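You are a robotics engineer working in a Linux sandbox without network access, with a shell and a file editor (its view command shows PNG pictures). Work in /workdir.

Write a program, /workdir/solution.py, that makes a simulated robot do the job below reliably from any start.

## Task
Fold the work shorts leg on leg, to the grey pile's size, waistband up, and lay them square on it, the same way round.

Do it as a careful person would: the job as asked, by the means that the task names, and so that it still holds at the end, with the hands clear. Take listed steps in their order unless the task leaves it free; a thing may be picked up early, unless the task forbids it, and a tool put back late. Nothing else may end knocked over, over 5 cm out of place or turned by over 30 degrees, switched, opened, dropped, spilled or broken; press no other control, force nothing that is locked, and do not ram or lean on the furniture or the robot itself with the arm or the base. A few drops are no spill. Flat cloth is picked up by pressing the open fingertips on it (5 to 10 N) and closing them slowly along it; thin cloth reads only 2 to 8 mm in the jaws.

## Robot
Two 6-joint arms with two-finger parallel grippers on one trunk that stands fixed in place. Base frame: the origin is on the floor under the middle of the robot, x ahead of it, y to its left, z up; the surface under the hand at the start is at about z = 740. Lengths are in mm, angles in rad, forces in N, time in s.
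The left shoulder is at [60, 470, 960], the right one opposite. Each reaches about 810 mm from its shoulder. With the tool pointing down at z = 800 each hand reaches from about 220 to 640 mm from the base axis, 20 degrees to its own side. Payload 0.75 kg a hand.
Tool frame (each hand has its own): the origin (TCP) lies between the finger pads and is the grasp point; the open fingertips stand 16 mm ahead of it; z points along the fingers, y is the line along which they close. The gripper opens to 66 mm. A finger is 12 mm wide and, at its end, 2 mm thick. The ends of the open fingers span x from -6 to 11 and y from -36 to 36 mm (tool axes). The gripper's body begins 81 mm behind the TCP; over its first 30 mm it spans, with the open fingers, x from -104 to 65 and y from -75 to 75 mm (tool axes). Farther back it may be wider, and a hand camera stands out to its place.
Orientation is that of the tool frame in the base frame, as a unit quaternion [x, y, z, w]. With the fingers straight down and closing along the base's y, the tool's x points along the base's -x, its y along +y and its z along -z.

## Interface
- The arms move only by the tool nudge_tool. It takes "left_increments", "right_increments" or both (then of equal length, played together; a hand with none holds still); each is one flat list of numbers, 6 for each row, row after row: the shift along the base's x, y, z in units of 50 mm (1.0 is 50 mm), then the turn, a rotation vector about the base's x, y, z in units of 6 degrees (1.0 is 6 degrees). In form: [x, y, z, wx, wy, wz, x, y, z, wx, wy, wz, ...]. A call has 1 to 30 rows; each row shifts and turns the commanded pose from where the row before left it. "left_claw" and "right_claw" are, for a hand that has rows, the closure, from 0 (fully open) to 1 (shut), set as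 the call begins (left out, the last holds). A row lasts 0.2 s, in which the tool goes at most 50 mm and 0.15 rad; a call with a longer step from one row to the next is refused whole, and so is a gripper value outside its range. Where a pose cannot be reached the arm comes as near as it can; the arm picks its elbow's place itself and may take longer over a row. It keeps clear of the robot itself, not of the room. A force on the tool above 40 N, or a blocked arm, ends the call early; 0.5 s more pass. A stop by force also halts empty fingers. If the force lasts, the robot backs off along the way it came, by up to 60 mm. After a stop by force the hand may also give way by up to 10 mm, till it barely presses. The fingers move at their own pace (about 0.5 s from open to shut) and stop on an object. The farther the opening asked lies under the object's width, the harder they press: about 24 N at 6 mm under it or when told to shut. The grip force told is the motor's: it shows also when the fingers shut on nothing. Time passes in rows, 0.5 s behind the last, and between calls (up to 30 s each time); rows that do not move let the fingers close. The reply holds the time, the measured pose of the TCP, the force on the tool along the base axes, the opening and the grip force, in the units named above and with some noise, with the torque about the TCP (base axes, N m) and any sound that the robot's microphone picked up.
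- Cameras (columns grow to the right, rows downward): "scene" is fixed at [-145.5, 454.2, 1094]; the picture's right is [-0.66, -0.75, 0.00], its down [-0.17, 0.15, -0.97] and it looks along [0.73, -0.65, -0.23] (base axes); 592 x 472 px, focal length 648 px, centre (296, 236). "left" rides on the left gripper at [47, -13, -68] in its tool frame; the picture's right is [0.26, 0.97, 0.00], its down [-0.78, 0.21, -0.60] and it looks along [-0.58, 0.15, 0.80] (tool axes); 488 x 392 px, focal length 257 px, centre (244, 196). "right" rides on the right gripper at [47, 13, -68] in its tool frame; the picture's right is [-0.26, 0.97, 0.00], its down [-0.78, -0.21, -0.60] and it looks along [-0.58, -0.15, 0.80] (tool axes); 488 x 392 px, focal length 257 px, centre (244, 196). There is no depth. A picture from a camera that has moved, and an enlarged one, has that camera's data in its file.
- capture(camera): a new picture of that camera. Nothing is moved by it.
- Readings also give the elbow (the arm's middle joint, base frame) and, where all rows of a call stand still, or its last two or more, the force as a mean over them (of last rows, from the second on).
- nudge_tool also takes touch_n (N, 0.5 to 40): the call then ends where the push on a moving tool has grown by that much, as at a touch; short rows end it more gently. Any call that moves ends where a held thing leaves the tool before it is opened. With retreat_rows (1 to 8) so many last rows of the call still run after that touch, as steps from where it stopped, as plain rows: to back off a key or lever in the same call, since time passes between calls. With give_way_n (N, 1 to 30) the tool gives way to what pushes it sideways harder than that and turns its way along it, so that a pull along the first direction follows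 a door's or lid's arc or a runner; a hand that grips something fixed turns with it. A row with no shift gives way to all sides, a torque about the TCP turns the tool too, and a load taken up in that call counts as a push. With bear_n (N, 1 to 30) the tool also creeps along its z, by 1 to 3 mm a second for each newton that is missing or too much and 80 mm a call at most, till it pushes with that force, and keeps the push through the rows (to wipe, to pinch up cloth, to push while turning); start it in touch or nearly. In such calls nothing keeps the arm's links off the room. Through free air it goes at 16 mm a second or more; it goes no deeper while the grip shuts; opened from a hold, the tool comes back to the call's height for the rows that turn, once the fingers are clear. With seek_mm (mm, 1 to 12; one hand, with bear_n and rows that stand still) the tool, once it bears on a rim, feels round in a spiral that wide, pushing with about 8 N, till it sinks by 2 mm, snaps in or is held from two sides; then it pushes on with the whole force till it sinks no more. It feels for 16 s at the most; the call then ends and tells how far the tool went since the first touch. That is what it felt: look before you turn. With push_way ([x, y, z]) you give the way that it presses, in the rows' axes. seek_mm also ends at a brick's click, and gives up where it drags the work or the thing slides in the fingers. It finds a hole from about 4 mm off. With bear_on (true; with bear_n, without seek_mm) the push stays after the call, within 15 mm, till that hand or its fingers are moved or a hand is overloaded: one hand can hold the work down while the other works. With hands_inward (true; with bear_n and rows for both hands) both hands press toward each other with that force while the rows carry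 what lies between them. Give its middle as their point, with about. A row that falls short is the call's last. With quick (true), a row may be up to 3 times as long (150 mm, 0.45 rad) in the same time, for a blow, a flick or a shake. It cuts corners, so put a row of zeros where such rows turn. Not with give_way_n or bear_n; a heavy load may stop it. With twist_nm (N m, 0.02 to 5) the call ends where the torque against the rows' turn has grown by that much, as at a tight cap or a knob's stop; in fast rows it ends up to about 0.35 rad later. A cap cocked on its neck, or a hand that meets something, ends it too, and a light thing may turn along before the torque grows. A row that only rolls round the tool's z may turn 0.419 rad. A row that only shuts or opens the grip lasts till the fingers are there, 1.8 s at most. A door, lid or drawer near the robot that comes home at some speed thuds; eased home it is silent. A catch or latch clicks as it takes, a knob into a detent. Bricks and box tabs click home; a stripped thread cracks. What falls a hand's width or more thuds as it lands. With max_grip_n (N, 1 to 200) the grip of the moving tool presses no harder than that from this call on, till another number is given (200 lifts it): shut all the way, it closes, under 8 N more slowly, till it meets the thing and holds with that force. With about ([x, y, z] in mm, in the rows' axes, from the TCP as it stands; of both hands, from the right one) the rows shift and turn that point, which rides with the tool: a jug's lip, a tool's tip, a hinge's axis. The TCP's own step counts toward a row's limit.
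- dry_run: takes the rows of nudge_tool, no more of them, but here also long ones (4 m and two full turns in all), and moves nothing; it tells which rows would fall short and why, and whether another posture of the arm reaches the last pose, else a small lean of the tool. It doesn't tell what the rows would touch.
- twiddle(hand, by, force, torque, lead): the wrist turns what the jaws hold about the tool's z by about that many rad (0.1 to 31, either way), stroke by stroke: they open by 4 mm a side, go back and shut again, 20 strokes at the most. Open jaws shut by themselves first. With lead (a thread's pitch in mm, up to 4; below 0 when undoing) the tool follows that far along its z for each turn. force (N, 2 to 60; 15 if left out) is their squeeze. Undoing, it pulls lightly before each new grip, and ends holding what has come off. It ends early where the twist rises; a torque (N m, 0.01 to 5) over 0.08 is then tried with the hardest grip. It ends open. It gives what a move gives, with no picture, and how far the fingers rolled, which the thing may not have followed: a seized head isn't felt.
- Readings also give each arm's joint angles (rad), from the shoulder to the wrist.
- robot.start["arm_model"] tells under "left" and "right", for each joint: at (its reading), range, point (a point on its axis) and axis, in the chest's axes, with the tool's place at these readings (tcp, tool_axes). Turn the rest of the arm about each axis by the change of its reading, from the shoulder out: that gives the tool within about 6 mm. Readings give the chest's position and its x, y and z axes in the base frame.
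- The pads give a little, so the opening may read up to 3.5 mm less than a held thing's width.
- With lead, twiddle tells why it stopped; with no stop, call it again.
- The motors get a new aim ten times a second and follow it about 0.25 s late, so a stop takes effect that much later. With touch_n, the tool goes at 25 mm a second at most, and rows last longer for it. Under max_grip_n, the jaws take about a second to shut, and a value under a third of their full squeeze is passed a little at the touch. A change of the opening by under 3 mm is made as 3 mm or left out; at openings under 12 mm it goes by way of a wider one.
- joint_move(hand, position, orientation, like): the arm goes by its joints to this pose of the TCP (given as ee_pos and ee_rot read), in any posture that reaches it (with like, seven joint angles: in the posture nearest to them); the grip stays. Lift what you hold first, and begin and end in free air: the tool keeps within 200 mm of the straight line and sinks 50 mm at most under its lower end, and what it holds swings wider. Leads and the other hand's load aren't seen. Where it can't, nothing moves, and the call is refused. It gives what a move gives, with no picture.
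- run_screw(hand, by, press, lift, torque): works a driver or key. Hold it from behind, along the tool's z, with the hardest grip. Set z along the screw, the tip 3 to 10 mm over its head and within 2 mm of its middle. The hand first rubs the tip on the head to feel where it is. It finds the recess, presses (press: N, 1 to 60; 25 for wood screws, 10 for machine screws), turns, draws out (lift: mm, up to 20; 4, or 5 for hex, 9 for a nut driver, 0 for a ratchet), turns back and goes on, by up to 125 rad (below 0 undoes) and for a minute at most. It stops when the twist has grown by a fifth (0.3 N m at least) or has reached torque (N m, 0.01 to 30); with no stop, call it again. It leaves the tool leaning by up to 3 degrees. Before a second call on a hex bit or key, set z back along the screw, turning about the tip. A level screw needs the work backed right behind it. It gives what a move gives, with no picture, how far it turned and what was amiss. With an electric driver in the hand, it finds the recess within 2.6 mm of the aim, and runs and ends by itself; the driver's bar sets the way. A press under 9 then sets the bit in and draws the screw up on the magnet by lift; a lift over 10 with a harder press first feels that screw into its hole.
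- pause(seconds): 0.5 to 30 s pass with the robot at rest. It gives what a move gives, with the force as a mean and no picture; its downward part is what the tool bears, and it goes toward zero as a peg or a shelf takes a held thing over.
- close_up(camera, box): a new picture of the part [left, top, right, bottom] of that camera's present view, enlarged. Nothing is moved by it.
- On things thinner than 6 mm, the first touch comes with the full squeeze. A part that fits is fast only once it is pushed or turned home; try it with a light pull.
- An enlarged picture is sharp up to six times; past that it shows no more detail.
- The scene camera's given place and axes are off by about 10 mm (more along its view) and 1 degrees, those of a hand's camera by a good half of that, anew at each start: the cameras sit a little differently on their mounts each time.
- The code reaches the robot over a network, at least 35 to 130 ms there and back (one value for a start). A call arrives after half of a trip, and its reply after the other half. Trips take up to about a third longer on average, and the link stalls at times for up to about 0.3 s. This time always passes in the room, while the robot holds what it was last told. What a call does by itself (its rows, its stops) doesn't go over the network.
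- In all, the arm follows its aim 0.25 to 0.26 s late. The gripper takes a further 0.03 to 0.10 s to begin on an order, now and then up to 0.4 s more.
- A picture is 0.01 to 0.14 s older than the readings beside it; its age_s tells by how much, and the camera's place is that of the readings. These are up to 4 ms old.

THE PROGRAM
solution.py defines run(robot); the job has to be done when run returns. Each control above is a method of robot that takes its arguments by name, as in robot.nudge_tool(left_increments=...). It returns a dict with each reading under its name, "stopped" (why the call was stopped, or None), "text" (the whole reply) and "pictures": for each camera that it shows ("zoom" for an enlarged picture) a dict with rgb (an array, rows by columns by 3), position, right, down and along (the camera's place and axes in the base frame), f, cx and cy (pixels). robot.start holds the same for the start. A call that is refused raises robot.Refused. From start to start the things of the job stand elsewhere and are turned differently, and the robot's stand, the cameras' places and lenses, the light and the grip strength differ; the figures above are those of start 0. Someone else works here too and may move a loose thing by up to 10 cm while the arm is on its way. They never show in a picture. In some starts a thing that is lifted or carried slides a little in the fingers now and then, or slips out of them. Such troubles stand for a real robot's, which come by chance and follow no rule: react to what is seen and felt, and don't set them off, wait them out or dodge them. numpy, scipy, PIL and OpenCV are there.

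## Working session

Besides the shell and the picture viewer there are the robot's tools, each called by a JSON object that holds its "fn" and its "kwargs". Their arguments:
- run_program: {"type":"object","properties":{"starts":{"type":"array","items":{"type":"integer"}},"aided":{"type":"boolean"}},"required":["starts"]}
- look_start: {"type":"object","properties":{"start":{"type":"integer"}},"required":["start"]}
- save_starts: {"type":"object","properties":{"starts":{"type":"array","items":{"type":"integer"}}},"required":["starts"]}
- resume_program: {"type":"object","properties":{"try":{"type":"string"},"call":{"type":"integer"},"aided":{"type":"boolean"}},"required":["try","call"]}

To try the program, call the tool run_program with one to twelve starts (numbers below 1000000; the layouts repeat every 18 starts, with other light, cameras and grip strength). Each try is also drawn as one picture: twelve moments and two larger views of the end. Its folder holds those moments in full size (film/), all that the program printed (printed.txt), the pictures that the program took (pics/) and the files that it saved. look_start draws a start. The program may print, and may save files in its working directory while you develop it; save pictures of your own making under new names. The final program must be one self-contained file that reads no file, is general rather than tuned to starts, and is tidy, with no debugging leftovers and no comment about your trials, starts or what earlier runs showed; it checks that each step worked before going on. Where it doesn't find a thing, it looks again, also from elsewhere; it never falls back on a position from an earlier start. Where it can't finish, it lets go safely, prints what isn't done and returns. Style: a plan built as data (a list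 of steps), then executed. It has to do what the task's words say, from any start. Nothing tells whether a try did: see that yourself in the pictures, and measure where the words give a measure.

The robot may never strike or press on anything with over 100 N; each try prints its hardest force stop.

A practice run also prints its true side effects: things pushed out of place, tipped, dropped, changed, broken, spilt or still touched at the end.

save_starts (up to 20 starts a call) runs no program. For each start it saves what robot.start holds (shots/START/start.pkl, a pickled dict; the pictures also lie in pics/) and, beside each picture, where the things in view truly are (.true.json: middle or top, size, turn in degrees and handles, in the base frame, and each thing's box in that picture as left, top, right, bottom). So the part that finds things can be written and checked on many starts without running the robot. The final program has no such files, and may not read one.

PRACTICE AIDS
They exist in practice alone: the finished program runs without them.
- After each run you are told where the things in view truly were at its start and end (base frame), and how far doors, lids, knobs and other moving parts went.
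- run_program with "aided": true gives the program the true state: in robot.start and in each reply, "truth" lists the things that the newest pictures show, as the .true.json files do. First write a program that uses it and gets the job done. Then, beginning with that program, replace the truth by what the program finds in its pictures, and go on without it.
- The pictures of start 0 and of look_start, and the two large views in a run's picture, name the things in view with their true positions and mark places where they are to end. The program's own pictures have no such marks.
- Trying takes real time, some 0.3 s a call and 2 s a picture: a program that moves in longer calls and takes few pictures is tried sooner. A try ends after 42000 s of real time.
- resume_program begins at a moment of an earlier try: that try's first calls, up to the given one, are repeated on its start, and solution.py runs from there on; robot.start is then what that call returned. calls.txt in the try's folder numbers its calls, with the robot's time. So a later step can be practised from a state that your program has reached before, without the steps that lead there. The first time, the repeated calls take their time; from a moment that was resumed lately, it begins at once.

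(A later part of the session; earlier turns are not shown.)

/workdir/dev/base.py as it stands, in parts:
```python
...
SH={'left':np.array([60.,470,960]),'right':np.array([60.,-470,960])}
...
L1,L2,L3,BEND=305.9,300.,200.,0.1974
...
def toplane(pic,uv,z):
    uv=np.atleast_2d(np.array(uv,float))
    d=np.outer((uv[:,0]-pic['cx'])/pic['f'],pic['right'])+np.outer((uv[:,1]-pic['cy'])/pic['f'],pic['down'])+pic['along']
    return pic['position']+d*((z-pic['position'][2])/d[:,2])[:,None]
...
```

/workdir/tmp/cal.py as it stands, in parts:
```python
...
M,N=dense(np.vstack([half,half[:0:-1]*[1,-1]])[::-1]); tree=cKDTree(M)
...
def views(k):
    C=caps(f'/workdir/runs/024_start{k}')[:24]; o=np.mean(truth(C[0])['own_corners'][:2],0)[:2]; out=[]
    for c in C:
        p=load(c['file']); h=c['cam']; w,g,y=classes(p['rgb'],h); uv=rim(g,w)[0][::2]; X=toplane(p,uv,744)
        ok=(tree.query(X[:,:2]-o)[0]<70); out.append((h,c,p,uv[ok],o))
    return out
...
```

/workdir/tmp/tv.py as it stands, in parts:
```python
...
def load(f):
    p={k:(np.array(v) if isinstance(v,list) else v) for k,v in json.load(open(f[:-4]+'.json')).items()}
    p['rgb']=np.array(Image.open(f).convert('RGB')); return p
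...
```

```bash
cd /workdir; cat dev/e18.py dev/e19.py dev/vis.py
```

```text
VAR={0:(14,6),1:(24,6),3:(14,16),4:(24,16),6:(14,26),7:(24,26),10:(14,6),11:(24,6),12:(14,16),13:(24,16),14:(14,26),15:(24,26)}
@guard
def run(robot):
    b=Bot(robot); k=startno(robot,list(VAR)); F,OV=VAR[k]; log('VAR',k,F,OV)
    look(b,Rt,[400,-60,1150],[420,0,745],prefer=200); c,neck=tr(b,Rt); o=flat((c[0]+c[1])/2)
    look(b,L,[400,430,1150],[410,470,770],prefer=180); P=piles(b,L); P0,pa=P[0]
    jmove(b,Rt,*TR(Rt,[330,-250,950],ori(0)))
    R=ori(0,-10); D=58+OV+4
    jmove(b,L,*T(up(o+[45,85,0],850),R)); b.cap(L); hover(b,L,o+[45,85,0],R,757,fix=0); b.cap(L); bear(b,L,7); t0=tipof(b,L)
    b.go(left=(b.cmd[L][0]+[0,-D,0],R),step=12,hold=2,bear_n=7,tag='slide',**DN); slid=(t0-tipof(b,L))[1]; log('   slid %.1f overlap %.1f'%(slid,slid-58),t0)
    b.cmd[L]=(b.pose(L)[0],R); raise_(b,L,60); b.cap(L); b.go(left=TR(L,[380,330,980],ori(0)))
    if MOCK: slid=D-4
    g=o+[40,-29-(slid-58)/2,0]
    jmove(b,Rt,*TR(Rt,up(g,830),R)); b.cap(Rt); feel_level(b,Rt,g,R); grab(b,Rt,F); raise_(b,Rt,30); b.cap(Rt); raise_(b,Rt,60); b.cap(Rt); tr(b)
    if b.last['right_width']<1.5: raise Fail('empty')
    b.go(right=TR(Rt,[225,max(g[1],30),945+(o[0]-185)*0.6],ori(0,15,90)),step=25,tag='pull'); c,neck=tr(b)
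    if not MOCK and (c[1][1]-g[1]>260 or c[0][1]-g[1]<-265): b.cap(Rt); raise Fail('one leg')
    for i in range(2):
        r=np.linalg.norm(flat(neck-SH[L]))
        if r>705 and not MOCK:
            b.go(right=TR(Rt,tips(b,Rt)+[0,0,min(100,(r-690)*1.5)],ori(0,15,90)),step=25,tag='pull'); c,neck=tr(b)
    if MOCK: neck=np.array([550.,o[1],745])
    d=unit(flat(b.pose(Rt)[0]-neck)); g=flat(neck)+d*22; y=ang(-d)
    for sk in range(0,45,5):
        try: Q=level(L,g,y-sk); break
        except Fail: pass
    log('skew',sk,'g',g)
    jmove(b,L,*TR(L,up(g,820),Q,592)); b.cap(L)
    hover(b,L,g,Q,765,claw=0.45); grab(b,L,12,14); raise_(b,L,25); b.cap(L)
    if b.last['left_width']<2: raise Fail('empty neck')
    span=412; ea=38; e=dirv(ea); n=dirv(ea+90); Fh=np.array([242.,-35+max(0,o[1]-50)*0.2,0]); Fn=Fh+e*span
    def both(s,extra=0):
        ph=Fh-n*s*320+[0,0,752+s*275+extra]; pn=Fn-n*s*190+[0,0,752+s*175+extra]
        pn=ph+unit(pn-ph)*span; a=ang(pn-ph)
        return TR(Rt,ph,ori(a,-8*(1-s))),TR(L,pn,ori(a-sk))
    def move(ws,**kw): b.go(right=[w[0] for w in ws],left=[w[1] for w in ws],**kw)
    move([both(1,50)],step=20,hold=4,tag='hang'); tr(b); b.cap(L); b.cap(Rt)
    move([both(s) for s in (1,.75,.5,.25,0.05)],step=20,tag='lay')
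    move([both(0)],step=10,tag='lay'); tr(b)
    b.go(left=b.cmd[L],right=b.cmd[Rt],claw=0.6,hold=2,tag='open')
    w={L:n*25,Rt:dirv(ea+70)*25}
    b.go(step=15,**{h:[reach(h,b.cmd[h][0]+w[h]+[0,0,3],b.cmd[h][1],594),reach(h,b.cmd[h][0]+w[h]+[0,0,100],b.cmd[h][1],594)] for h in SH})
    b.go(left=([400,480,1000],ori(0)),right=([300,-50,1000],ori(0)),claw=0)
    look(b,Rt,[450,-90,1150],[460,0,745],prefer=215); c,neck=tr(b,Rt)
    if MOCK: neck=Fn+e*22+n*20; c=np.array([neck-e*480-n*317,neck,neck,neck-n*197])
    ch=flat(c[3]-c[0]); a=ang(ch)-14; e=dirv(a); m=dirv(a-90); G=flat(c[0])+ch*0.44-dirv(ang(ch)-90)*18; log('axis',a,'G',G,np.linalg.norm(flat(G-SH[Rt])))
    RR=level(Rt,G,a+90,dmax=583,t0=6)
    jmove(b,Rt,*TR(Rt,up(G,850),RR,590)); b.cap(Rt); feel_level(b,Rt,G,RR,TABLE+8); grab(b,Rt,F); raise_(b,Rt,30); b.cap(Rt); raise_(b,Rt,45); b.cap(Rt); tr(b)
    D=m*110
    b.go(right=[TR(Rt,up(G+D*.3,775),ori(a+90,15)),TR(Rt,up(G+D,768),ori(a+90,30))],step=15,tag='tow'); c,neck=tr(b); b.cap(Rt)
    if MOCK: neck=neck*0+Fn+e*22+n*20+D
    P1=np.array([446.,246,0]); a1=-21
    drag(b,P0,pa,P1,a1,772)
    look(b,L,[400,260,1120],[420,130,760],prefer=-90); P=piles(b,L)
    if not MOCK: P1,a1=P[0]
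    A=flat(neck)-e*272; gl=A+m*22; RL=level(L,gl,a-90,t0=16)
    jmove(b,L,*TR(L,up(gl,850),RL,590)); b.cap(L); feel_level(b,L,gl,RL,TABLE+8); grab(b,L,F); raise_(b,L,30); b.cap(L)
    span=np.linalg.norm(flat(tipof(b,L)-tipof(b,Rt)))+5; log('span',span)
    def both(tl,z,o):
        return TR(Rt,up(flat(tl)+dirv(o-90)*span,z),ori(o+90,30),588),TR(L,up(tl,z),ori(o-90,16))
    move([both(gl,920,a),both(gl,1075,a)],step=25,hold=3,tag='lift'); tr(b); b.cap(L); b.cap(Rt)
    d=dirv(a1); E=P1-d*128+dirv(a1+90)*136
    move([both(E+d*262,1075,a1)],step=20,hold=6,tag='carry'); tr(b)
    move([both(E+d*262,1045,a1),both(E+d*175,958,a1),both(E+d*88,871,a1),both(E,792,a1)],step=15,tag='lay'); tr(b); b.cap(L); b.cap(Rt)
    b.go(left=b.cmd[L],right=b.cmd[Rt],claw=0.7,hold=2,tag='open'); m=dirv(a1-90)
    b.go(right=[TR(Rt,tips(b,Rt)+v,b.cmd[Rt][1],592) for v in (-d*15+m*30+[0,0,12],-d*15+m*70+[0,0,90])],left=[TR(L,tips(b,L)+v,b.cmd[L][1]) for v in (-d*22+[0,0,5],-d*22+[0,0,110])],step=15)
    b.go(left=b.cmd[L],right=TR(Rt,[330,-250,1000],ori(0)),claw=0,hold=1)
    look(b,L,P1+[0,60,1150],P1+[0,0,770],prefer=-90); P=piles(b,L); tr(b)
    if not MOCK: P1,a1=P[0]
    drag(b,P1,a1,P0,pa,790)
    look(b,L,P0+[0,0,1150],P0+[0,30,770],prefer=180); piles(b,L); tr(b); log('home',P0,pa)
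def hermite(c0,a0,c1,a1,n):
    Ln=np.linalg.norm(c1-c0); sg=np.sign((c1-c0)[1]); t0,t1=dirv(a0+90)*sg*Ln,dirv(a1+90)*sg*Ln; out=[]
    for s in np.linspace(0,1,n+1):
        p=(2*s**3-3*s*s+1)*c0+(s**3-2*s*s+s)*t0+(3*s*s-2*s**3)*c1+(s**3-s*s)*t1
        v=(6*s*s-6*s)*(c0-c1)+(3*s*s-4*s+1)*t0+(3*s*s-2*s)*t1; w=(12*s-6)*(c0-c1)+(6*s-4)*t0+(6*s-2)*t1
        out.append((p,ang(v*sg)-90,np.cross(v,w)[2]/np.linalg.norm(v)**3*sg*140**2))
    return out
def straight(c0,a0,c1,a1,n):
    v=rz(-(a0+a1)/2).apply(unit(c1-c0)); side=-np.sign(v[1])
    off=v[0]/v[1]*side*158+140**2*np.radians(a1-a0)/np.linalg.norm(c1-c0)/v[1]
    return [(c0+(c1-c0)*s,a0+(a1-a0)*s,off) for s in np.linspace(0,1,n+1)]
def push(b,path):
    side=-np.sign((path[-1][0]-path[0][0])[1])
    def at(w,gap=0,z=750):
        c,a,off=w
        t=up(c+rz(a).apply([np.clip(off,-90,90),side*(158+6+gap),0]),z)
        for ln in range(20,-30,-2):
            q=T(t,ori(a-90*side,ln)); s=ik(L,*q)
            if s is not None and s[1]<582: return q
    jmove(b,L,*at(path[0],25,850)); b.go(left=at(path[0],25,752),claw=0,step=30); bear(b,L,2,7)
    for w in path:
        b.go(left=at(w),step=12,hold=1,bear_n=2,tag='push',**DN); r=b.r.capture(camera=L); b.n+=1; keep(b,r,L)
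        P=sorted([t for t in r.get('truth',[]) if t['name']=='folded shorts'],key=lambda t:-t['centre'][2])
        if P: log('   want %s %.0f off %.0f | got'%(w[0][:2].round(),w[1],w[2]),[(t['centre'][:2],t['yaw']+90) for t in P],'tip in pile',rz(-P[-1]['yaw']-90).apply(tipof(b,L)-P[-1]['centre']),'yaw %.1f'%(ang(b.pose(L)[1].apply([0,1,0])*side)))
    b.cmd[L]=(b.pose(L)[0],b.cmd[L][1]); b.go(left=[at(w,25,755),at(w,25,870)],step=25)
def probe(b):
    p0,R0=b.cmd[Rt]
    for y,z,t,ro in ((96,795,20,0),(96,795,20,30),(96,795,20,-30),(130,795,25,0),(130,795,25,30),(130,795,25,-30),(130,810,25,0),(170,795,35,0),(170,795,35,30),(170,795,35,-30)):
        R=ori(82,t)*Rot.from_euler('z',ro,degrees=True); p,_=T([330,y,z],R)
        rows=list((p-p0)/50)+list(np.degrees((R*R0.inv()).as_rotvec())/6)+[-.2,0,0,0,0,0]*13
        if not MOCK: log('probe',y,z,t,ro,b.r.dry_run(right_increments=[float(v) for v in rows])['text'][:170].replace('\n',' '))
@guard
def run(robot):
    b=Bot(robot); k=startno(robot,[13,4,11,6]); o=np.array([235 if k==4 else 185,{4:50,6:100}.get(k,0),0.])
    b.go(left=TR(L,[300,480,1000],ori(0)))
    for cam,at,sp in (([400,-60,1150],[420,0,745],200),([480,-150,1120],[450,-80,745],215),([350,-250,1050],[400,-150,745],180),([330,20,1100],[400,80,745],230),([450,-130,1020],[430,-130,745],-90),([420,-120,1150],[420,-100,745],90),([380,-100,1150],[400,-20,745],0)):
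        look(b,Rt,cam,at,prefer=sp); b.cap(Rt)
    for t,R in (([240,0,960],ori(0)),([225,-30,830],ori(0,-10)),([400,-260,950],ori(100,10)),([400,-270,830],ori(100,15)),([500,-60,900],ori(30,20))):
        jmove(b,Rt,*TR(Rt,t,R)); b.cap(Rt)
    jmove(b,Rt,*TR(Rt,[330,-100,900],ori(82,20)))
    if k==13: probe(b)
    jmove(b,Rt,*TR(Rt,[300,-400,1000],ori(0)))
    for cam,at,sp in (([400,430,1150],[410,470,770],180),([450,500,1080],[410,470,770],150),([400,250,1150],[400,200,745],180),([400,100,1120],[420,0,745],150),([350,150,1050],[400,150,745],-90),([420,200,1150],[420,180,745],90),([380,200,1150],[420,180,745],0)):
        look(b,L,cam,at,prefer=sp); b.cap(L)
    for t,R in (([240,100,960],ori(0)),([230,85,830],ori(0,-10)),([385,0,950],ori(-80,20)),([385,-40,830],ori(-80,25)),([530,0,900],ori(-25,40))):
        jmove(b,L,*TR(L,t,R)); b.cap(L)
    look(b,L,[400,430,1150],[410,470,770],prefer=180); P0,pa=piles(b,L)[0]
    g=o+[230,-40,0]; jmove(b,Rt,*TR(Rt,up(g,830),ori(30))); hover(b,Rt,g,level(Rt,g,30),757,fix=0); grab(b,Rt,14)
    b.go(right=[TR(Rt,up(g,1050),ori(30)),TR(Rt,[450,-260,1080],ori(30))],step=30)
    P1,a1=(np.array([420.,205,0]),-15) if k==4 else (np.array([390.,195,0]),-3)
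    f,g=(straight,hermite) if k in(13,4) else (hermite,straight)
    log(f.__name__); push(b,f(P0,pa,P1,a1,6)); look(b,L,P1+[0,60,1150],P1+[0,0,770],prefer=180); P=piles(b,L)
    if not MOCK: P1,a1=P[0]
    log(g.__name__); push(b,g(P1,a1,P0,pa,6)); look(b,L,P0+[0,0,1150],P0+[0,30,770],prefer=180); piles(b,L); log('home',P0,pa)
from scipy.optimize import least_squares
from scipy.spatial import cKDTree
ZONE=[[(0,82),(165,88),(186,150),(76,392),(0,392)],[(330,134),(488,198),(488,392),(330,392),(294,195)]]
def classes(rgb,h=None):
    """masks of wood, green cloth and grey cloth"""
    x=np.log(cv2.GaussianBlur(rgb.astype('f4'),(0,0),1.0)+2); r,bl,v=x[...,0]-x[...,1],x[...,2]-x[...,1],x[...,1]
    tan=(r>0.07)&(r<0.45)&(bl<-0.12)&(v>np.percentile(v,55))
    if tan.sum()<300: wr,wb,wv=0.19,-0.42,np.percentile(v,95)
    else:
        top=np.percentile(r[tan],85); tan&=r>top-0.07; wr,wb,wv=(np.median(c[tan]) for c in (r,bl,v))
    r=r-wr; bl=bl-wb; v=v-wv
    wood=(r>-0.11)&(r<0.2)&(bl<0.2)&(v>-2.2)
    green=(r<=-0.11)&(r>-0.45)&(bl<0.23)&(bl+r<0.03)&(v>-2.3)
    grey=(r<-0.08)&(r>-0.42)&(bl>0.25)&(v>-1.6)
    if h:
        z=cv2.fillPoly(np.zeros(v.shape,'u1'),[np.array(p) for p in ZONE],1); z=(z if h=='left' else z[:,::-1])>0
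        hid=cv2.dilate((z&((v<-1.15)|(bl>0.23))).astype('u1'),np.ones((5,5),'u1'))>0
        wood&=~hid; green&=~hid; grey&=~z
    k=np.ones((3,3),'u1')
    return [cv2.morphologyEx(m.astype('u1'),cv2.MORPH_OPEN,k) for m in (wood,green,grey)]
def rim(a,b,reach=3):
    """pixels (u, v) on the border of mask a that have mask b just outside, with outward normals"""
    n,lab,st,_=cv2.connectedComponentsWithStats(a); a=(st[:,4]>400)[lab].astype('u1')*a
    e=a.astype(bool)&~cv2.erode(a,cv2.getStructuringElement(cv2.MORPH_CROSS,(3,3))).astype(bool); vv,uu=np.nonzero(e)
    s=cv2.GaussianBlur(a.astype('f4'),(0,0),2.5); N=-np.c_[cv2.Sobel(s,-1,1,0)[vv,uu],cv2.Sobel(s,-1,0,1)[vv,uu]]; N/=np.linalg.norm(N,axis=1,keepdims=True)+1e-9
    P=np.c_[uu,vv].astype(float); ok=np.ones(len(P),bool); H,W=a.shape
    for m,d in ((b,reach),(b,reach+3),(a,-3),(a,-6)):
        Q=np.rint(P+N*d).astype(int); ins=(Q>=0).all(1)&(Q[:,0]<W)&(Q[:,1]<H); Q[~ins]=0; ok&=ins&(m[Q[:,1],Q[:,0]]>0)
    return (P+0.5+N*0.45)[ok],N[ok]
def moved(pic,w,t=(0,0,0)):
    R=Rot.from_rotvec(w); return {**pic,'position':pic['position']+t,**{k:R.apply(pic[k]) for k in ('right','down','along')}}
```

View /workdir/start0/pics/000_scene.png

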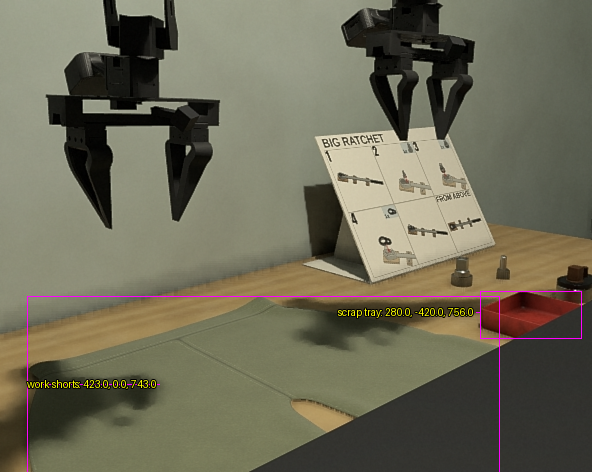

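```bash
cd /workdir; cat tmp/cal.py tmp/caps.py tmp/tv.py tmp/mont.py dev/mock.py; ls runs/024_start13 runs/024_start13/pics | head -80; ls shots/0 shots/0/pics; cat shots/0/pics/*scene.true.json
```

```text
import sys; sys.path.insert(0,'/workdir/tmp')
from caps import *
exec(open('/workdir/dev/vis.py').read())
def dense(P,step=1.):
    out=[];N=[]
    for a,b in zip(P,np.roll(P,-1,0)):
        n=max(1,int(np.linalg.norm(b-a)/step)); out+=list(a+(b-a)*np.arange(n)[:,None]/n); t=unit(b-a); N+=[[t[1],-t[0]]]*n
    return np.array(out),np.array(N)
half=np.array([[189, 0], [186,7],[176, 13], [165, 17], [140, 20], [100, 25], [60, 29], [20, 33], [0, 35], [0, 317], [20, 313], [60, 310], [100, 306], [140, 301], [170, 297], [180, 292], [188, 286], [196, 283], [210, 283], [240, 278], [280, 269], [320, 256], [360, 240], [400, 221], [420, 210], [435, 201], [450, 198], [465, 198], [480, 197]],float)
M,N=dense(np.vstack([half,half[:0:-1]*[1,-1]])[::-1]); tree=cKDTree(M)
def fit(p,uv,o,sig=12,x=None):
    def f(x):
        X=toplane(moved(p,x[:3]/57.3,x[3:]),uv,744)[:,:2]-o; d,i=tree.query(X); return np.r_[((X-M[i])*N[i]).sum(1)/2,x[3:]/sig,x[:3]/5]
    x=np.zeros(6) if x is None else x
    for sc in (15,4,1): x=least_squares(f,x,loss='cauchy',f_scale=sc).x
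    return x,np.median(np.abs(f(x)))*2
def views(k):
    C=caps(f'/workdir/runs/024_start{k}')[:24]; o=np.mean(truth(C[0])['own_corners'][:2],0)[:2]; out=[]
    for c in C:
        p=load(c['file']); h=c['cam']; w,g,y=classes(p['rgb'],h); uv=rim(g,w)[0][::2]; X=toplane(p,uv,744)
        ok=(tree.query(X[:,:2]-o)[0]<70); out.append((h,c,p,uv[ok],o))
    return out
if __name__=='__main__':
  for k in (13,6):
    for h,c,p,uv,o in views(k):
        if len(uv)<100: continue
        x,r=fit(p,uv,o); R=Rot.from_quat(c[h+'_ee_rot']); tip=np.array(c[h+'_ee_pos'])
        te=x[3:]+np.cross(x[:3]/57.3,tip-p['position'])
        print(k,h[0],len(uv),'rot',x[:3],'tool',R.inv().apply(x[:3]),'tcp',te.round(),'tool',R.inv().apply(te).round(),'q',np.array(c[h+'_joint angles'])[[0,1,3,4,5,6]])
import sys,json,glob,os; sys.path.insert(0,'/workdir/dev'); sys.path.insert(0,'/workdir/tmp')
from base import *
from tv import load
def caps(d):
    C=[json.loads(l) for l in open(d+'/caps.jsonl')]; F=[f for f in sorted(glob.glob(d+'/pics/*.png')) if not os.path.basename(f).startswith('000')]
    assert len(C)==len(F),(len(C),len(F))
    for c,f in zip(C,F): c['file']=f
    return C
import sys,json; sys.path.insert(0,'/workdir/dev')
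from base import *
from PIL import Image
def load(f):
    p={k:(np.array(v) if isinstance(v,list) else v) for k,v in json.load(open(f[:-4]+'.json')).items()}
    p['rgb']=np.array(Image.open(f).convert('RGB')); return p
if __name__=='__main__':
    import os
    box=[float(v) for v in os.environ.get('BOX','140,820,-400,750,1.3').split(',')]
    ims=[]
    for f in sys.argv[2:]:
        t=topview(load(f),*box[:4],s=box[4]).copy()
        for x in range(200,900,100): cv2.putText(t,str(x),(0,int((box[1]-x)/box[4])),0,.35,(255,255,0))
        for y in range(-400,800,100): cv2.putText(t,'|'+str(y),(int((box[3]-y)/box[4]),t.shape[0]-3),0,.35,(255,255,0))
        cv2.putText(t,f[5:].replace('/pics',''),(30,10),0,.4,(255,255,255)); ims.append(t)
    c=int(sys.argv[1])
    while len(ims)%c: ims.append(ims[0]*0)
    Image.fromarray(np.vstack([np.hstack(ims[i:i+c]) for i in range(0,len(ims),c)])).save('/workdir/tmp/m1.png')
from PIL import Image, ImageDraw
import sys
def mont(files,out,cols,w=None,labels=None):
    ims=[Image.open(f).convert('RGB') for f in files]
    if w: ims=[im.resize((w,int(im.height*w/im.width))) for im in ims]
    W=max(i.width for i in ims);H=max(i.height for i in ims)
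    rows=(len(ims)+cols-1)//cols
    M=Image.new('RGB',(W*cols,H*rows))
    for k,im in enumerate(ims):
        if labels: ImageDraw.Draw(im).text((3,3),str(labels[k]),fill=(255,255,0))
        M.paste(im,((k%cols)*W,(k//cols)*H))
    M.save(out)
if __name__=='__main__':
    out=sys.argv[1];cols=int(sys.argv[2]);w=int(sys.argv[3]);f=sys.argv[4:]
    mont(f,out,cols,w or None,[x[-28:] for x in f])
"""kinematics-only stand-in: python3 dev/mock.py start [start..]"""
import sys,pickle,json,importlib.util,numpy as np,os
from scipy.spatial.transform import Rotation as Rot
sys.path.insert(0,'/workdir/dev'); import base
from base import ik,SH,nearest
def body(h,p,R,w):
    s=-1 if h=='left' else 1
    P=[(x,y,z) for x in (-104,-60,-20,20,65) for y in (-75,-37,0,37,75) for z in (-81,-111) if x>-70 or abs(y)<40]
    P+=[(x,sg*(w/2+t*20),16-t*97) for x in (-6,11) for sg in (1,-1) for t in (0,.15,.3,.5,.75)]
    P+=[(47+dx,13*s+dy,-68) for dx in (-15,22) for dy in (-22,22)]+[(x,y,z) for x in (-35,35) for y in (-30,30) for z in (-150,-200,-240)]
    return p+R.apply(P)
class Refused(Exception): pass
class Mock:
    Refused=Refused
    def __init__(s,k):
        s.start=pickle.load(open(f'/workdir/shots/{k}/start.pkl','rb')); s.t=0; s.n=0
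        s.truth=json.load(open(f'/workdir/shots/{k}/pics/000_left.true.json'))['things']; s.truth+=[t for t in json.load(open('/workdir/shots/0/pics/000_left.true.json'))['things'] if t['name'] not in [u['name'] for u in s.truth]]; s.start['truth']=s.truth
        s.p={h:(np.array(s.start[h+'_ee_pos']),Rot.from_quat(s.start[h+'_ee_rot'])) for h in SH}; s.w={h:66 for h in SH}; s.q={h:ik(h,*s.p[h])[0] for h in SH}
    def reply(s):
        r={'time':s.t,'stopped':None,'text':'','truth':s.truth,'pictures':s.start['pictures']}; s.n+=1
        for h in SH: r.update({h+'_ee_pos':list(s.p[h][0]),h+'_ee_rot':list(s.p[h][1].as_quat()),h+'_wrist_force':[0,0,8],h+'_width':s.w[h],h+'_gripper_force':0,h+'_moment':[0,0,0]})
        return r
    def check(s,hs,seen,jump=False):
        def say(k,*a):
            if k not in seen: seen.add(k); print(f'  call {s.n+1}:',k,*a)
        for h in hs:
            p,R=s.p[h]; r=ik(h,p,R)
            if r is None or r[1]>598: say(h+' out of reach',p); continue
            q=nearest(r[0],s.q[h])
            if abs(q[4])<0.15: say(h+' wrist singular',p)
            if os.environ.get('Q'): s.qq=(h,p.round(),np.round(q,2).tolist())
            if q[1]>1.24 or q[1]<-1.8 or q[4]>2.18 or q[4]<-1.8 or abs(q[5])>3.02 or abs(q[3])>3.0 or q[2]>3.05: say(h+' joint limit',p,np.round(q,2).tolist())
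            if not jump and np.abs(q-s.q[h]).max()>0.7: say(h+' joint jump',p,np.round(s.q[h],2).tolist(),np.round(q,2).tolist())
            s.q[h]=q; B=body(h,p,R,s.w[h])
            if ((B[:,0]<165)&(B[:,2]<838)&(abs(B[:,1])<600)).any(): say(h+' platform',p)
            if B[:,2].min()<738: say(h+' table',p,B[:,2].min().round())
        A,B=(body(h,*s.p[h],s.w[h]) for h in SH); d=np.linalg.norm(A[:,None]-B[None],axis=2).min()
        if d<28: say('hands near',round(d),s.p['left'][0],s.p['right'][0])
    def nudge_tool(s,**a):
        hs=[h for h in SH if h+'_increments' in a]; seen=set(); N=len(a[hs[0]+'_increments'])//6; assert 0<N<=30
        for h in hs:
            if a.get(h+'_claw') is not None: s.w[h]=max(5,66*(1-a[h+'_claw']))
        for i in range(N):
            for h in hs:
                r=np.array(a[h+'_increments'][6*i:6*i+6]); p,R=s.p[h]; m=3 if a.get('quick') else 1
                assert np.linalg.norm(r[:3])<=m and np.linalg.norm(r[3:])*np.pi/30<=0.15*m,'row too long'
                s.p[h]=(p+r[:3]*50,Rot.from_rotvec(r[3:]*np.pi/30)*R)
            s.check(hs,seen)
        if os.environ.get('Q'): print(s.n+1,*s.qq)
        s.t+=0.2*N+0.6; return s.reply()
    def joint_move(s,hand,position,orientation,like=None):
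        s.p[hand]=(np.array(position),Rot.from_quat(orientation)); g=-1 if hand=='left' else 1; s.q[hand]=np.array([g*like[0],like[1],like[3],g*like[4],like[5],g*like[6]]); s.check([hand],set(),True); s.t+=3; return s.reply()
    def capture(s,camera): return s.reply()
    def pause(s,seconds): s.t+=seconds; return s.reply()
if __name__=='__main__':
    os.chdir('/workdir/tmp')
    for k in sys.argv[1:]:
        sp=importlib.util.spec_from_file_location('sol','/workdir/solution.py'); m=importlib.util.module_from_spec(sp); sp.loader.exec_module(m); m.MOCK=True
        if os.path.exists('log.txt'): os.remove('log.txt')
        print('start',k); r=Mock(int(k)); m.run(r); print('  time',round(r.t),'calls',r.n)
runs/024_start13:
calls.txt
caps.jsonl
film
film.png
log.txt
pics
printed.txt
solution.py

runs/024_start13/pics:
000_left.json
000_left.png
000_right.json
000_right.png
000_scene.json
000_scene.png
004_right.json
004_right.png
006_right.json
006_right.png
009_right.json
009_right.png
011_right.json
011_right.png
014_right.json
014_right.png
016_right.json
016_right.png
019_right.json
019_right.png
021_right.json
021_right.png
023_right.json
023_right.png
026_right.json
026_right.png
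028_right.json
028_right.png
030_right.json
030_right.png
046_left.json
046_left.png
048_left.json
048_left.png
051_left.json
051_left.png
053_left.json
053_left.png
055_left.json
055_left.png
058_left.json
058_left.png
060_left.json
060_left.png
062_left.json
062_left.png
064_left.json
064_left.png
067_left.json
067_left.png
069_left.json
069_left.png
071_left.json
071_left.png
074_left.json
074_left.png
080_right.json
080_right.png
089_left.json
089_left.png
091_left.json
091_left.png
094_left.json
094_left.png
096_left.json
096_left.png
098_left.json
098_left.png
101_left.json
shots/0:
pics
start.pkl

shots/0/pics:
000_left.json
000_left.png
000_left.true.json
000_right.json
000_right.png
000_right.true.json
000_scene.json
000_scene.png
000_scene.true.json
{"time_s": 0.0, "things": [{"name": "work shorts", "centre": [423.0, 0.0, 743.0], "corners": [[185.0, -317.0, 746.0], [664.0, -195.0, 750.0], [665.0, 198.0, 747.0], [185.0, 317.0, 746.0]], "top_z": 757.0, "own_corners": [[185.0, -317.0, 746.0], [185.0, 317.0, 746.0], [665.0, 198.0, 747.0], [664.0, -195.0, 750.0]], "lies_open": 1.0, "neck": [665.0, 0.0, 743.0], "box": [27, 296, 499, 472]}, {"name": "folded shorts", "centre": [407.0, 490.0, 764.0], "size": [317.0, 278.0, 16.0], "yaw": -92.0, "tilt": 0, "foot_top_z": [756.0, 772.0]}, {"name": "scrap tray", "centre": [280.0, -420.0, 756.0], "size": [125.0, 150.0, 32.0], "yaw": -90.0, "tilt": 0, "foot_top_z": [740.0, 772.0], "box": [480, 291, 581, 338]}, {"name": "folded shorts", "centre": [401.0, 496.0, 748.0], "size": [317.0, 278.0, 16.0], "yaw": -95.0, "tilt": 0, "foot_top_z": [740.0, 756.0]}]}
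```

```bash
cd /workdir; cat > tmp/cal2.py <<'EOF'
import sys; sys.path.insert(0,'/workdir/tmp')
from cal import *
import pickle
def axes(h,q):
    """joint axes and points for q=(az,q1,q3,q4,q5,q6)"""
    Z=Rot.from_euler('z',q[0]); y=Z.apply([0,1,0]); p1=SH[h]
    a1=np.pi/2-q[1]-BEND; p2=p1+L1*Z.apply([np.cos(a1),0,np.sin(a1)])
    F=Z*Rot.from_euler('y',q[1]+q[2]-np.pi/2); x=F.apply([1,0,0]); p3=p2+L2*x
    G=F*Rot.from_euler('x',q[3]); y5=G.apply([0,1,0]); H=G*Rot.from_euler('y',q[4]); x6=H.apply([1,0,0])
    return np.array([[0,0,1],y,y,x,y5,x6]),np.array([p1,p1,p2,p3,p3,p3]),p3+L3*x6
def qof(h,c):
    s=-1 if h=='left' else 1; j=c[h+'_joint angles']; return np.array([s*j[0],j[1],j[3],s*j[4],j[5],s*j[6]])
def torque(A,P,tcp):
    m=[(1,(P[1]+P[2])/2,0.8),(2,P[2]*.6+P[3]*.4,0.75),(4,P[3]*.5+tcp*.5,0.9)]
    return np.array([sum(A[j]@np.cross(c-P[j],[0,0,-9.81*w])/1000 for k,c,w in m if k>=j or k==4) for j in range(6)])
def warp(A,P,dq):
    R=Rot.identity(); t=np.zeros(3)
    for a,p,d in zip(A[::-1],P[::-1],dq[::-1]):
        Q=Rot.from_rotvec(a*d); R=Q*R; t=Q.apply(t-p)+p
    return R,t
if __name__=='__main__':
  D={}
  for k in (13,4,11,6):
    for h,c,p,uv,o in views(k):
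        if len(uv)<100: continue
        q=qof(h,c); A,P,tcp=axes(h,q)
        D.setdefault((k,h),[]).append(dict(p={a:b for a,b in p.items() if a!='rgb'},uv=uv[::2],o=o,q=q,A=A,P=P,tcp=np.array(c[h+'_ee_pos']),R=Rot.from_quat(c[h+'_ee_rot']),tau=torque(A,P,tcp),file=c['file']))
        if k==13: print(h,len(uv),(tcp-c[h+'_ee_pos']),torque(A,P,tcp))
  pickle.dump(D,open('/workdir/tmp/cal2.pkl','wb'))
EOF
python3 tmp/cal2.py
cat > tmp/cal3.py <<'EOF'
import sys; sys.path.insert(0,'/workdir/tmp')
from cal2 import *
D=pickle.load(open('/workdir/tmp/cal2.pkl','rb'))
def cam(v,x,comp):
    R,t=warp(v['A'],v['P'],np.radians(x[:6]+comp*v['tau'])); w=Rot.from_rotvec(v['R'].apply(np.radians(x[6:9]))); p=v['p']
    return {**p,'position':R.apply(p['position']+v['R'].apply(x[9:12]))+t,**{k:(R*w).apply(p[k]) for k in ('right','down','along')}}
def res(v,x,comp):
    X=toplane(cam(v,x,comp),v['uv'],744)[:,:2]-v['o']; d,i=tree.query(X); return ((X-M[i])*N[i]).sum(1)
SIG=np.array([2]*6+[.6]*3+[5]*3)
if __name__=='__main__':
  for key,V in D.items():
    f=lambda x:np.r_[np.concatenate([res(v,x,x[12:])/4 for v in V]),x[:12]/SIG,x[12:]/0.5]
    x=np.zeros(18)
    for sc in (5,1,.5): x=least_squares(f,x,loss='cauchy',f_scale=sc).x
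    print(key,'dq',x[:6],'mount',x[6:9],x[9:12],'comp',(x[12:]*100).round(),'res',np.array([np.median(np.abs(res(v,x,x[12:]))) for v in V]))
EOF
time python3 tmp/cal3.py
```

```text
right 510 [ 0.4  0.3 -0.1] [0.  6.6 4.  0.3 0.4 0. ]
right 374 [ 0.2  0.6 -0.5] [ 0.   6.4  4.  -0.2  0.5 -0. ]
right 412 [0.6 0.5 0.3] [0.  3.7 3.5 0.3 0.1 0. ]
right 364 [ 0.4  0.3 -0.6] [ 0.   6.9  4.   0.2  0.5 -0. ]
right 353 [ 0.7  0.1 -0. ] [ 0.   7.   3.4 -0.4  0.   0. ]
right 407 [ 0.6 -0.2 -0.6] [ 0.   7.9  3.3  0.5 -0.  -0. ]
right 578 [ 0.3  0.4 -0.8] [ 0.   7.9  3.4 -0.6 -0.1 -0. ]
right 458 [0.1 0.5 0.1] [ 0.   7.7  3.5 -0.  -0.   0. ]
right 358 [ 0.3  0.7 -0.2] [ 0.   7.5  3.1 -0.1 -0.1 -0. ]
right 317 [ 0.3  0.4 -0.1] [ 0.   5.5  3.4 -0.1  0.   0. ]
right 225 [ 1.1  0.1 -0. ] [ 0.   5.7  2.8 -0.2 -0.   0. ]
right 144 [ 0.6  0.1 -0.6] [ 0.   8.5  3.7  0.1  0.3 -0. ]
left 121 [ 0.7 -0.5  0.6] [ 0.   2.7  3.9 -0.3  0.4 -0. ]
left 436 [ 0.7 -0.3 -0.1] [ 0.   4.2  3.9 -0.3  0.4  0. ]
left 376 [ 0.4 -0.2 -0.4] [ 0.   5.8  4.  -0.1  0.6 -0. ]
left 424 [ 0.2 -0.2 -0.2] [ 0.   7.6  3.1 -0.4 -0.4 -0. ]
left 398 [ 0.9 -0.2 -0.3] [0.  5.7 3.7 0.5 0.1 0. ]
left 415 [ 0.3 -0.2 -0.6] [ 0.   7.2  3.2  0.3 -0.3  0. ]
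left 307 [ 0.2 -0.1 -0.8] [ 0.   6.   3.4  0.  -0.   0. ]
left 312 [-0.3 -0.4 -0.9] [ 0.   6.6  2.9  0.1 -0.1  0. ]
left 172 [ 0.2  0.1 -0.8] [ 0.   7.9  3.8  0.1  0.2 -0. ]
left 124 [ 0.3  0.4 -1.2] [ 0.   8.5  3.6  0.1  0.3 -0. ]
left 224 [ 0.3 -0.3 -0.3] [ 0.   8.9  3.9 -0.2  0.4  0. ]
(13, 'right') dq [-1.6 -0.5 -0.6  3.9  1.9  0.8] mount [ 0.4 -0.3 -0. ] [-5.4  0.4 -6.3] comp [  0.   2.   6. -14. -11.   0.] res [0.9 1.1 0.7 0.9 0.8 1.  1.1 1.  2.1 2.  0.8 3. ]
(13, 'left') dq [-1.7 -1.1 -2.2  2.5 -2.1 -2.3] mount [-0.2  0.1 -0.1] [-10.5   2.4   2. ] comp [ -0.  10.  60.  90. -71.   0.] res [1.7 1.5 0.8 0.7 1.7 1.6 1.5 1.3 1.9 1.1 1.5]
(4, 'right') dq [ 0.5  0.2 -0.2 -0.8 -0.5  0.1] mount [-0.3  0.1  0.1] [ 2.4 -7.2  2.4] comp [  0.  -2.   5. -23.   9.   0.] res [0.9 0.8 0.9 0.9 0.5 1.1 0.9 1.8 3.8 1.4 1.4 1.1]
(4, 'left') dq [-0.3 -1.4  0.7 -0.2 -0.8  4. ] mount [ 0.4 -0.   0. ] [-4.8 -2.9 12.1] comp [-0.  8. -7. 88. 79.  0.] res [1.1 1.9 1.  0.8 0.7 0.9 1.  1.2 0.6 0.9 0.7 2.4]
(11, 'right') dq [-1.4 -0.7 -0.1  3.5  0.7  0.6] mount [-0.2  0.2  0. ] [ 5.1 -3.  -2.6] comp [  0.   4.   5. -14. -10.   0.] res [1.  1.  0.8 1.2 0.9 1.3 1.8 1.  1.5 1.5 1.1 1.5]
(11, 'left') dq [-0.4 -0.3 -1.9  0.1 -1.4  4. ] mount [0.4 0.4 0. ] [-3.2  6.2 -2.2] comp [  0.   6.  51.  23. -23.   0.] res [0.9 1.4 0.8 0.7 1.2 1.8 1.4 1.7 1.3 1.2 0.8]
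(6, 'right') dq [ 0.1 -1.1  0.1  2.3 -1.5  0. ] mount [-0.5  0.4 -0. ] [-9.9 -2.3 -2.6] comp [-0.  5.  2. 64.  5.  0.] res [0.9 1.6 1.4 0.7 0.8 0.9 1.3 1.8 6.7 1.4 1.3 2. ]
(6, 'left') dq [ 1.2 -1.4 -0.3 -2.2  0.6 -3.9] mount [-0.4 -0.1 -0. ] [-6.9  6.6 -3.6] comp [  0.  14.  25. -64.   2.   0.] res [2.9 3.7 1.4 1.1 1.2 1.2 1.8 1.1 1.5 0.9 1.5]
real	0m12.472s
user	0m24.180s
sys	0m0.058s
```

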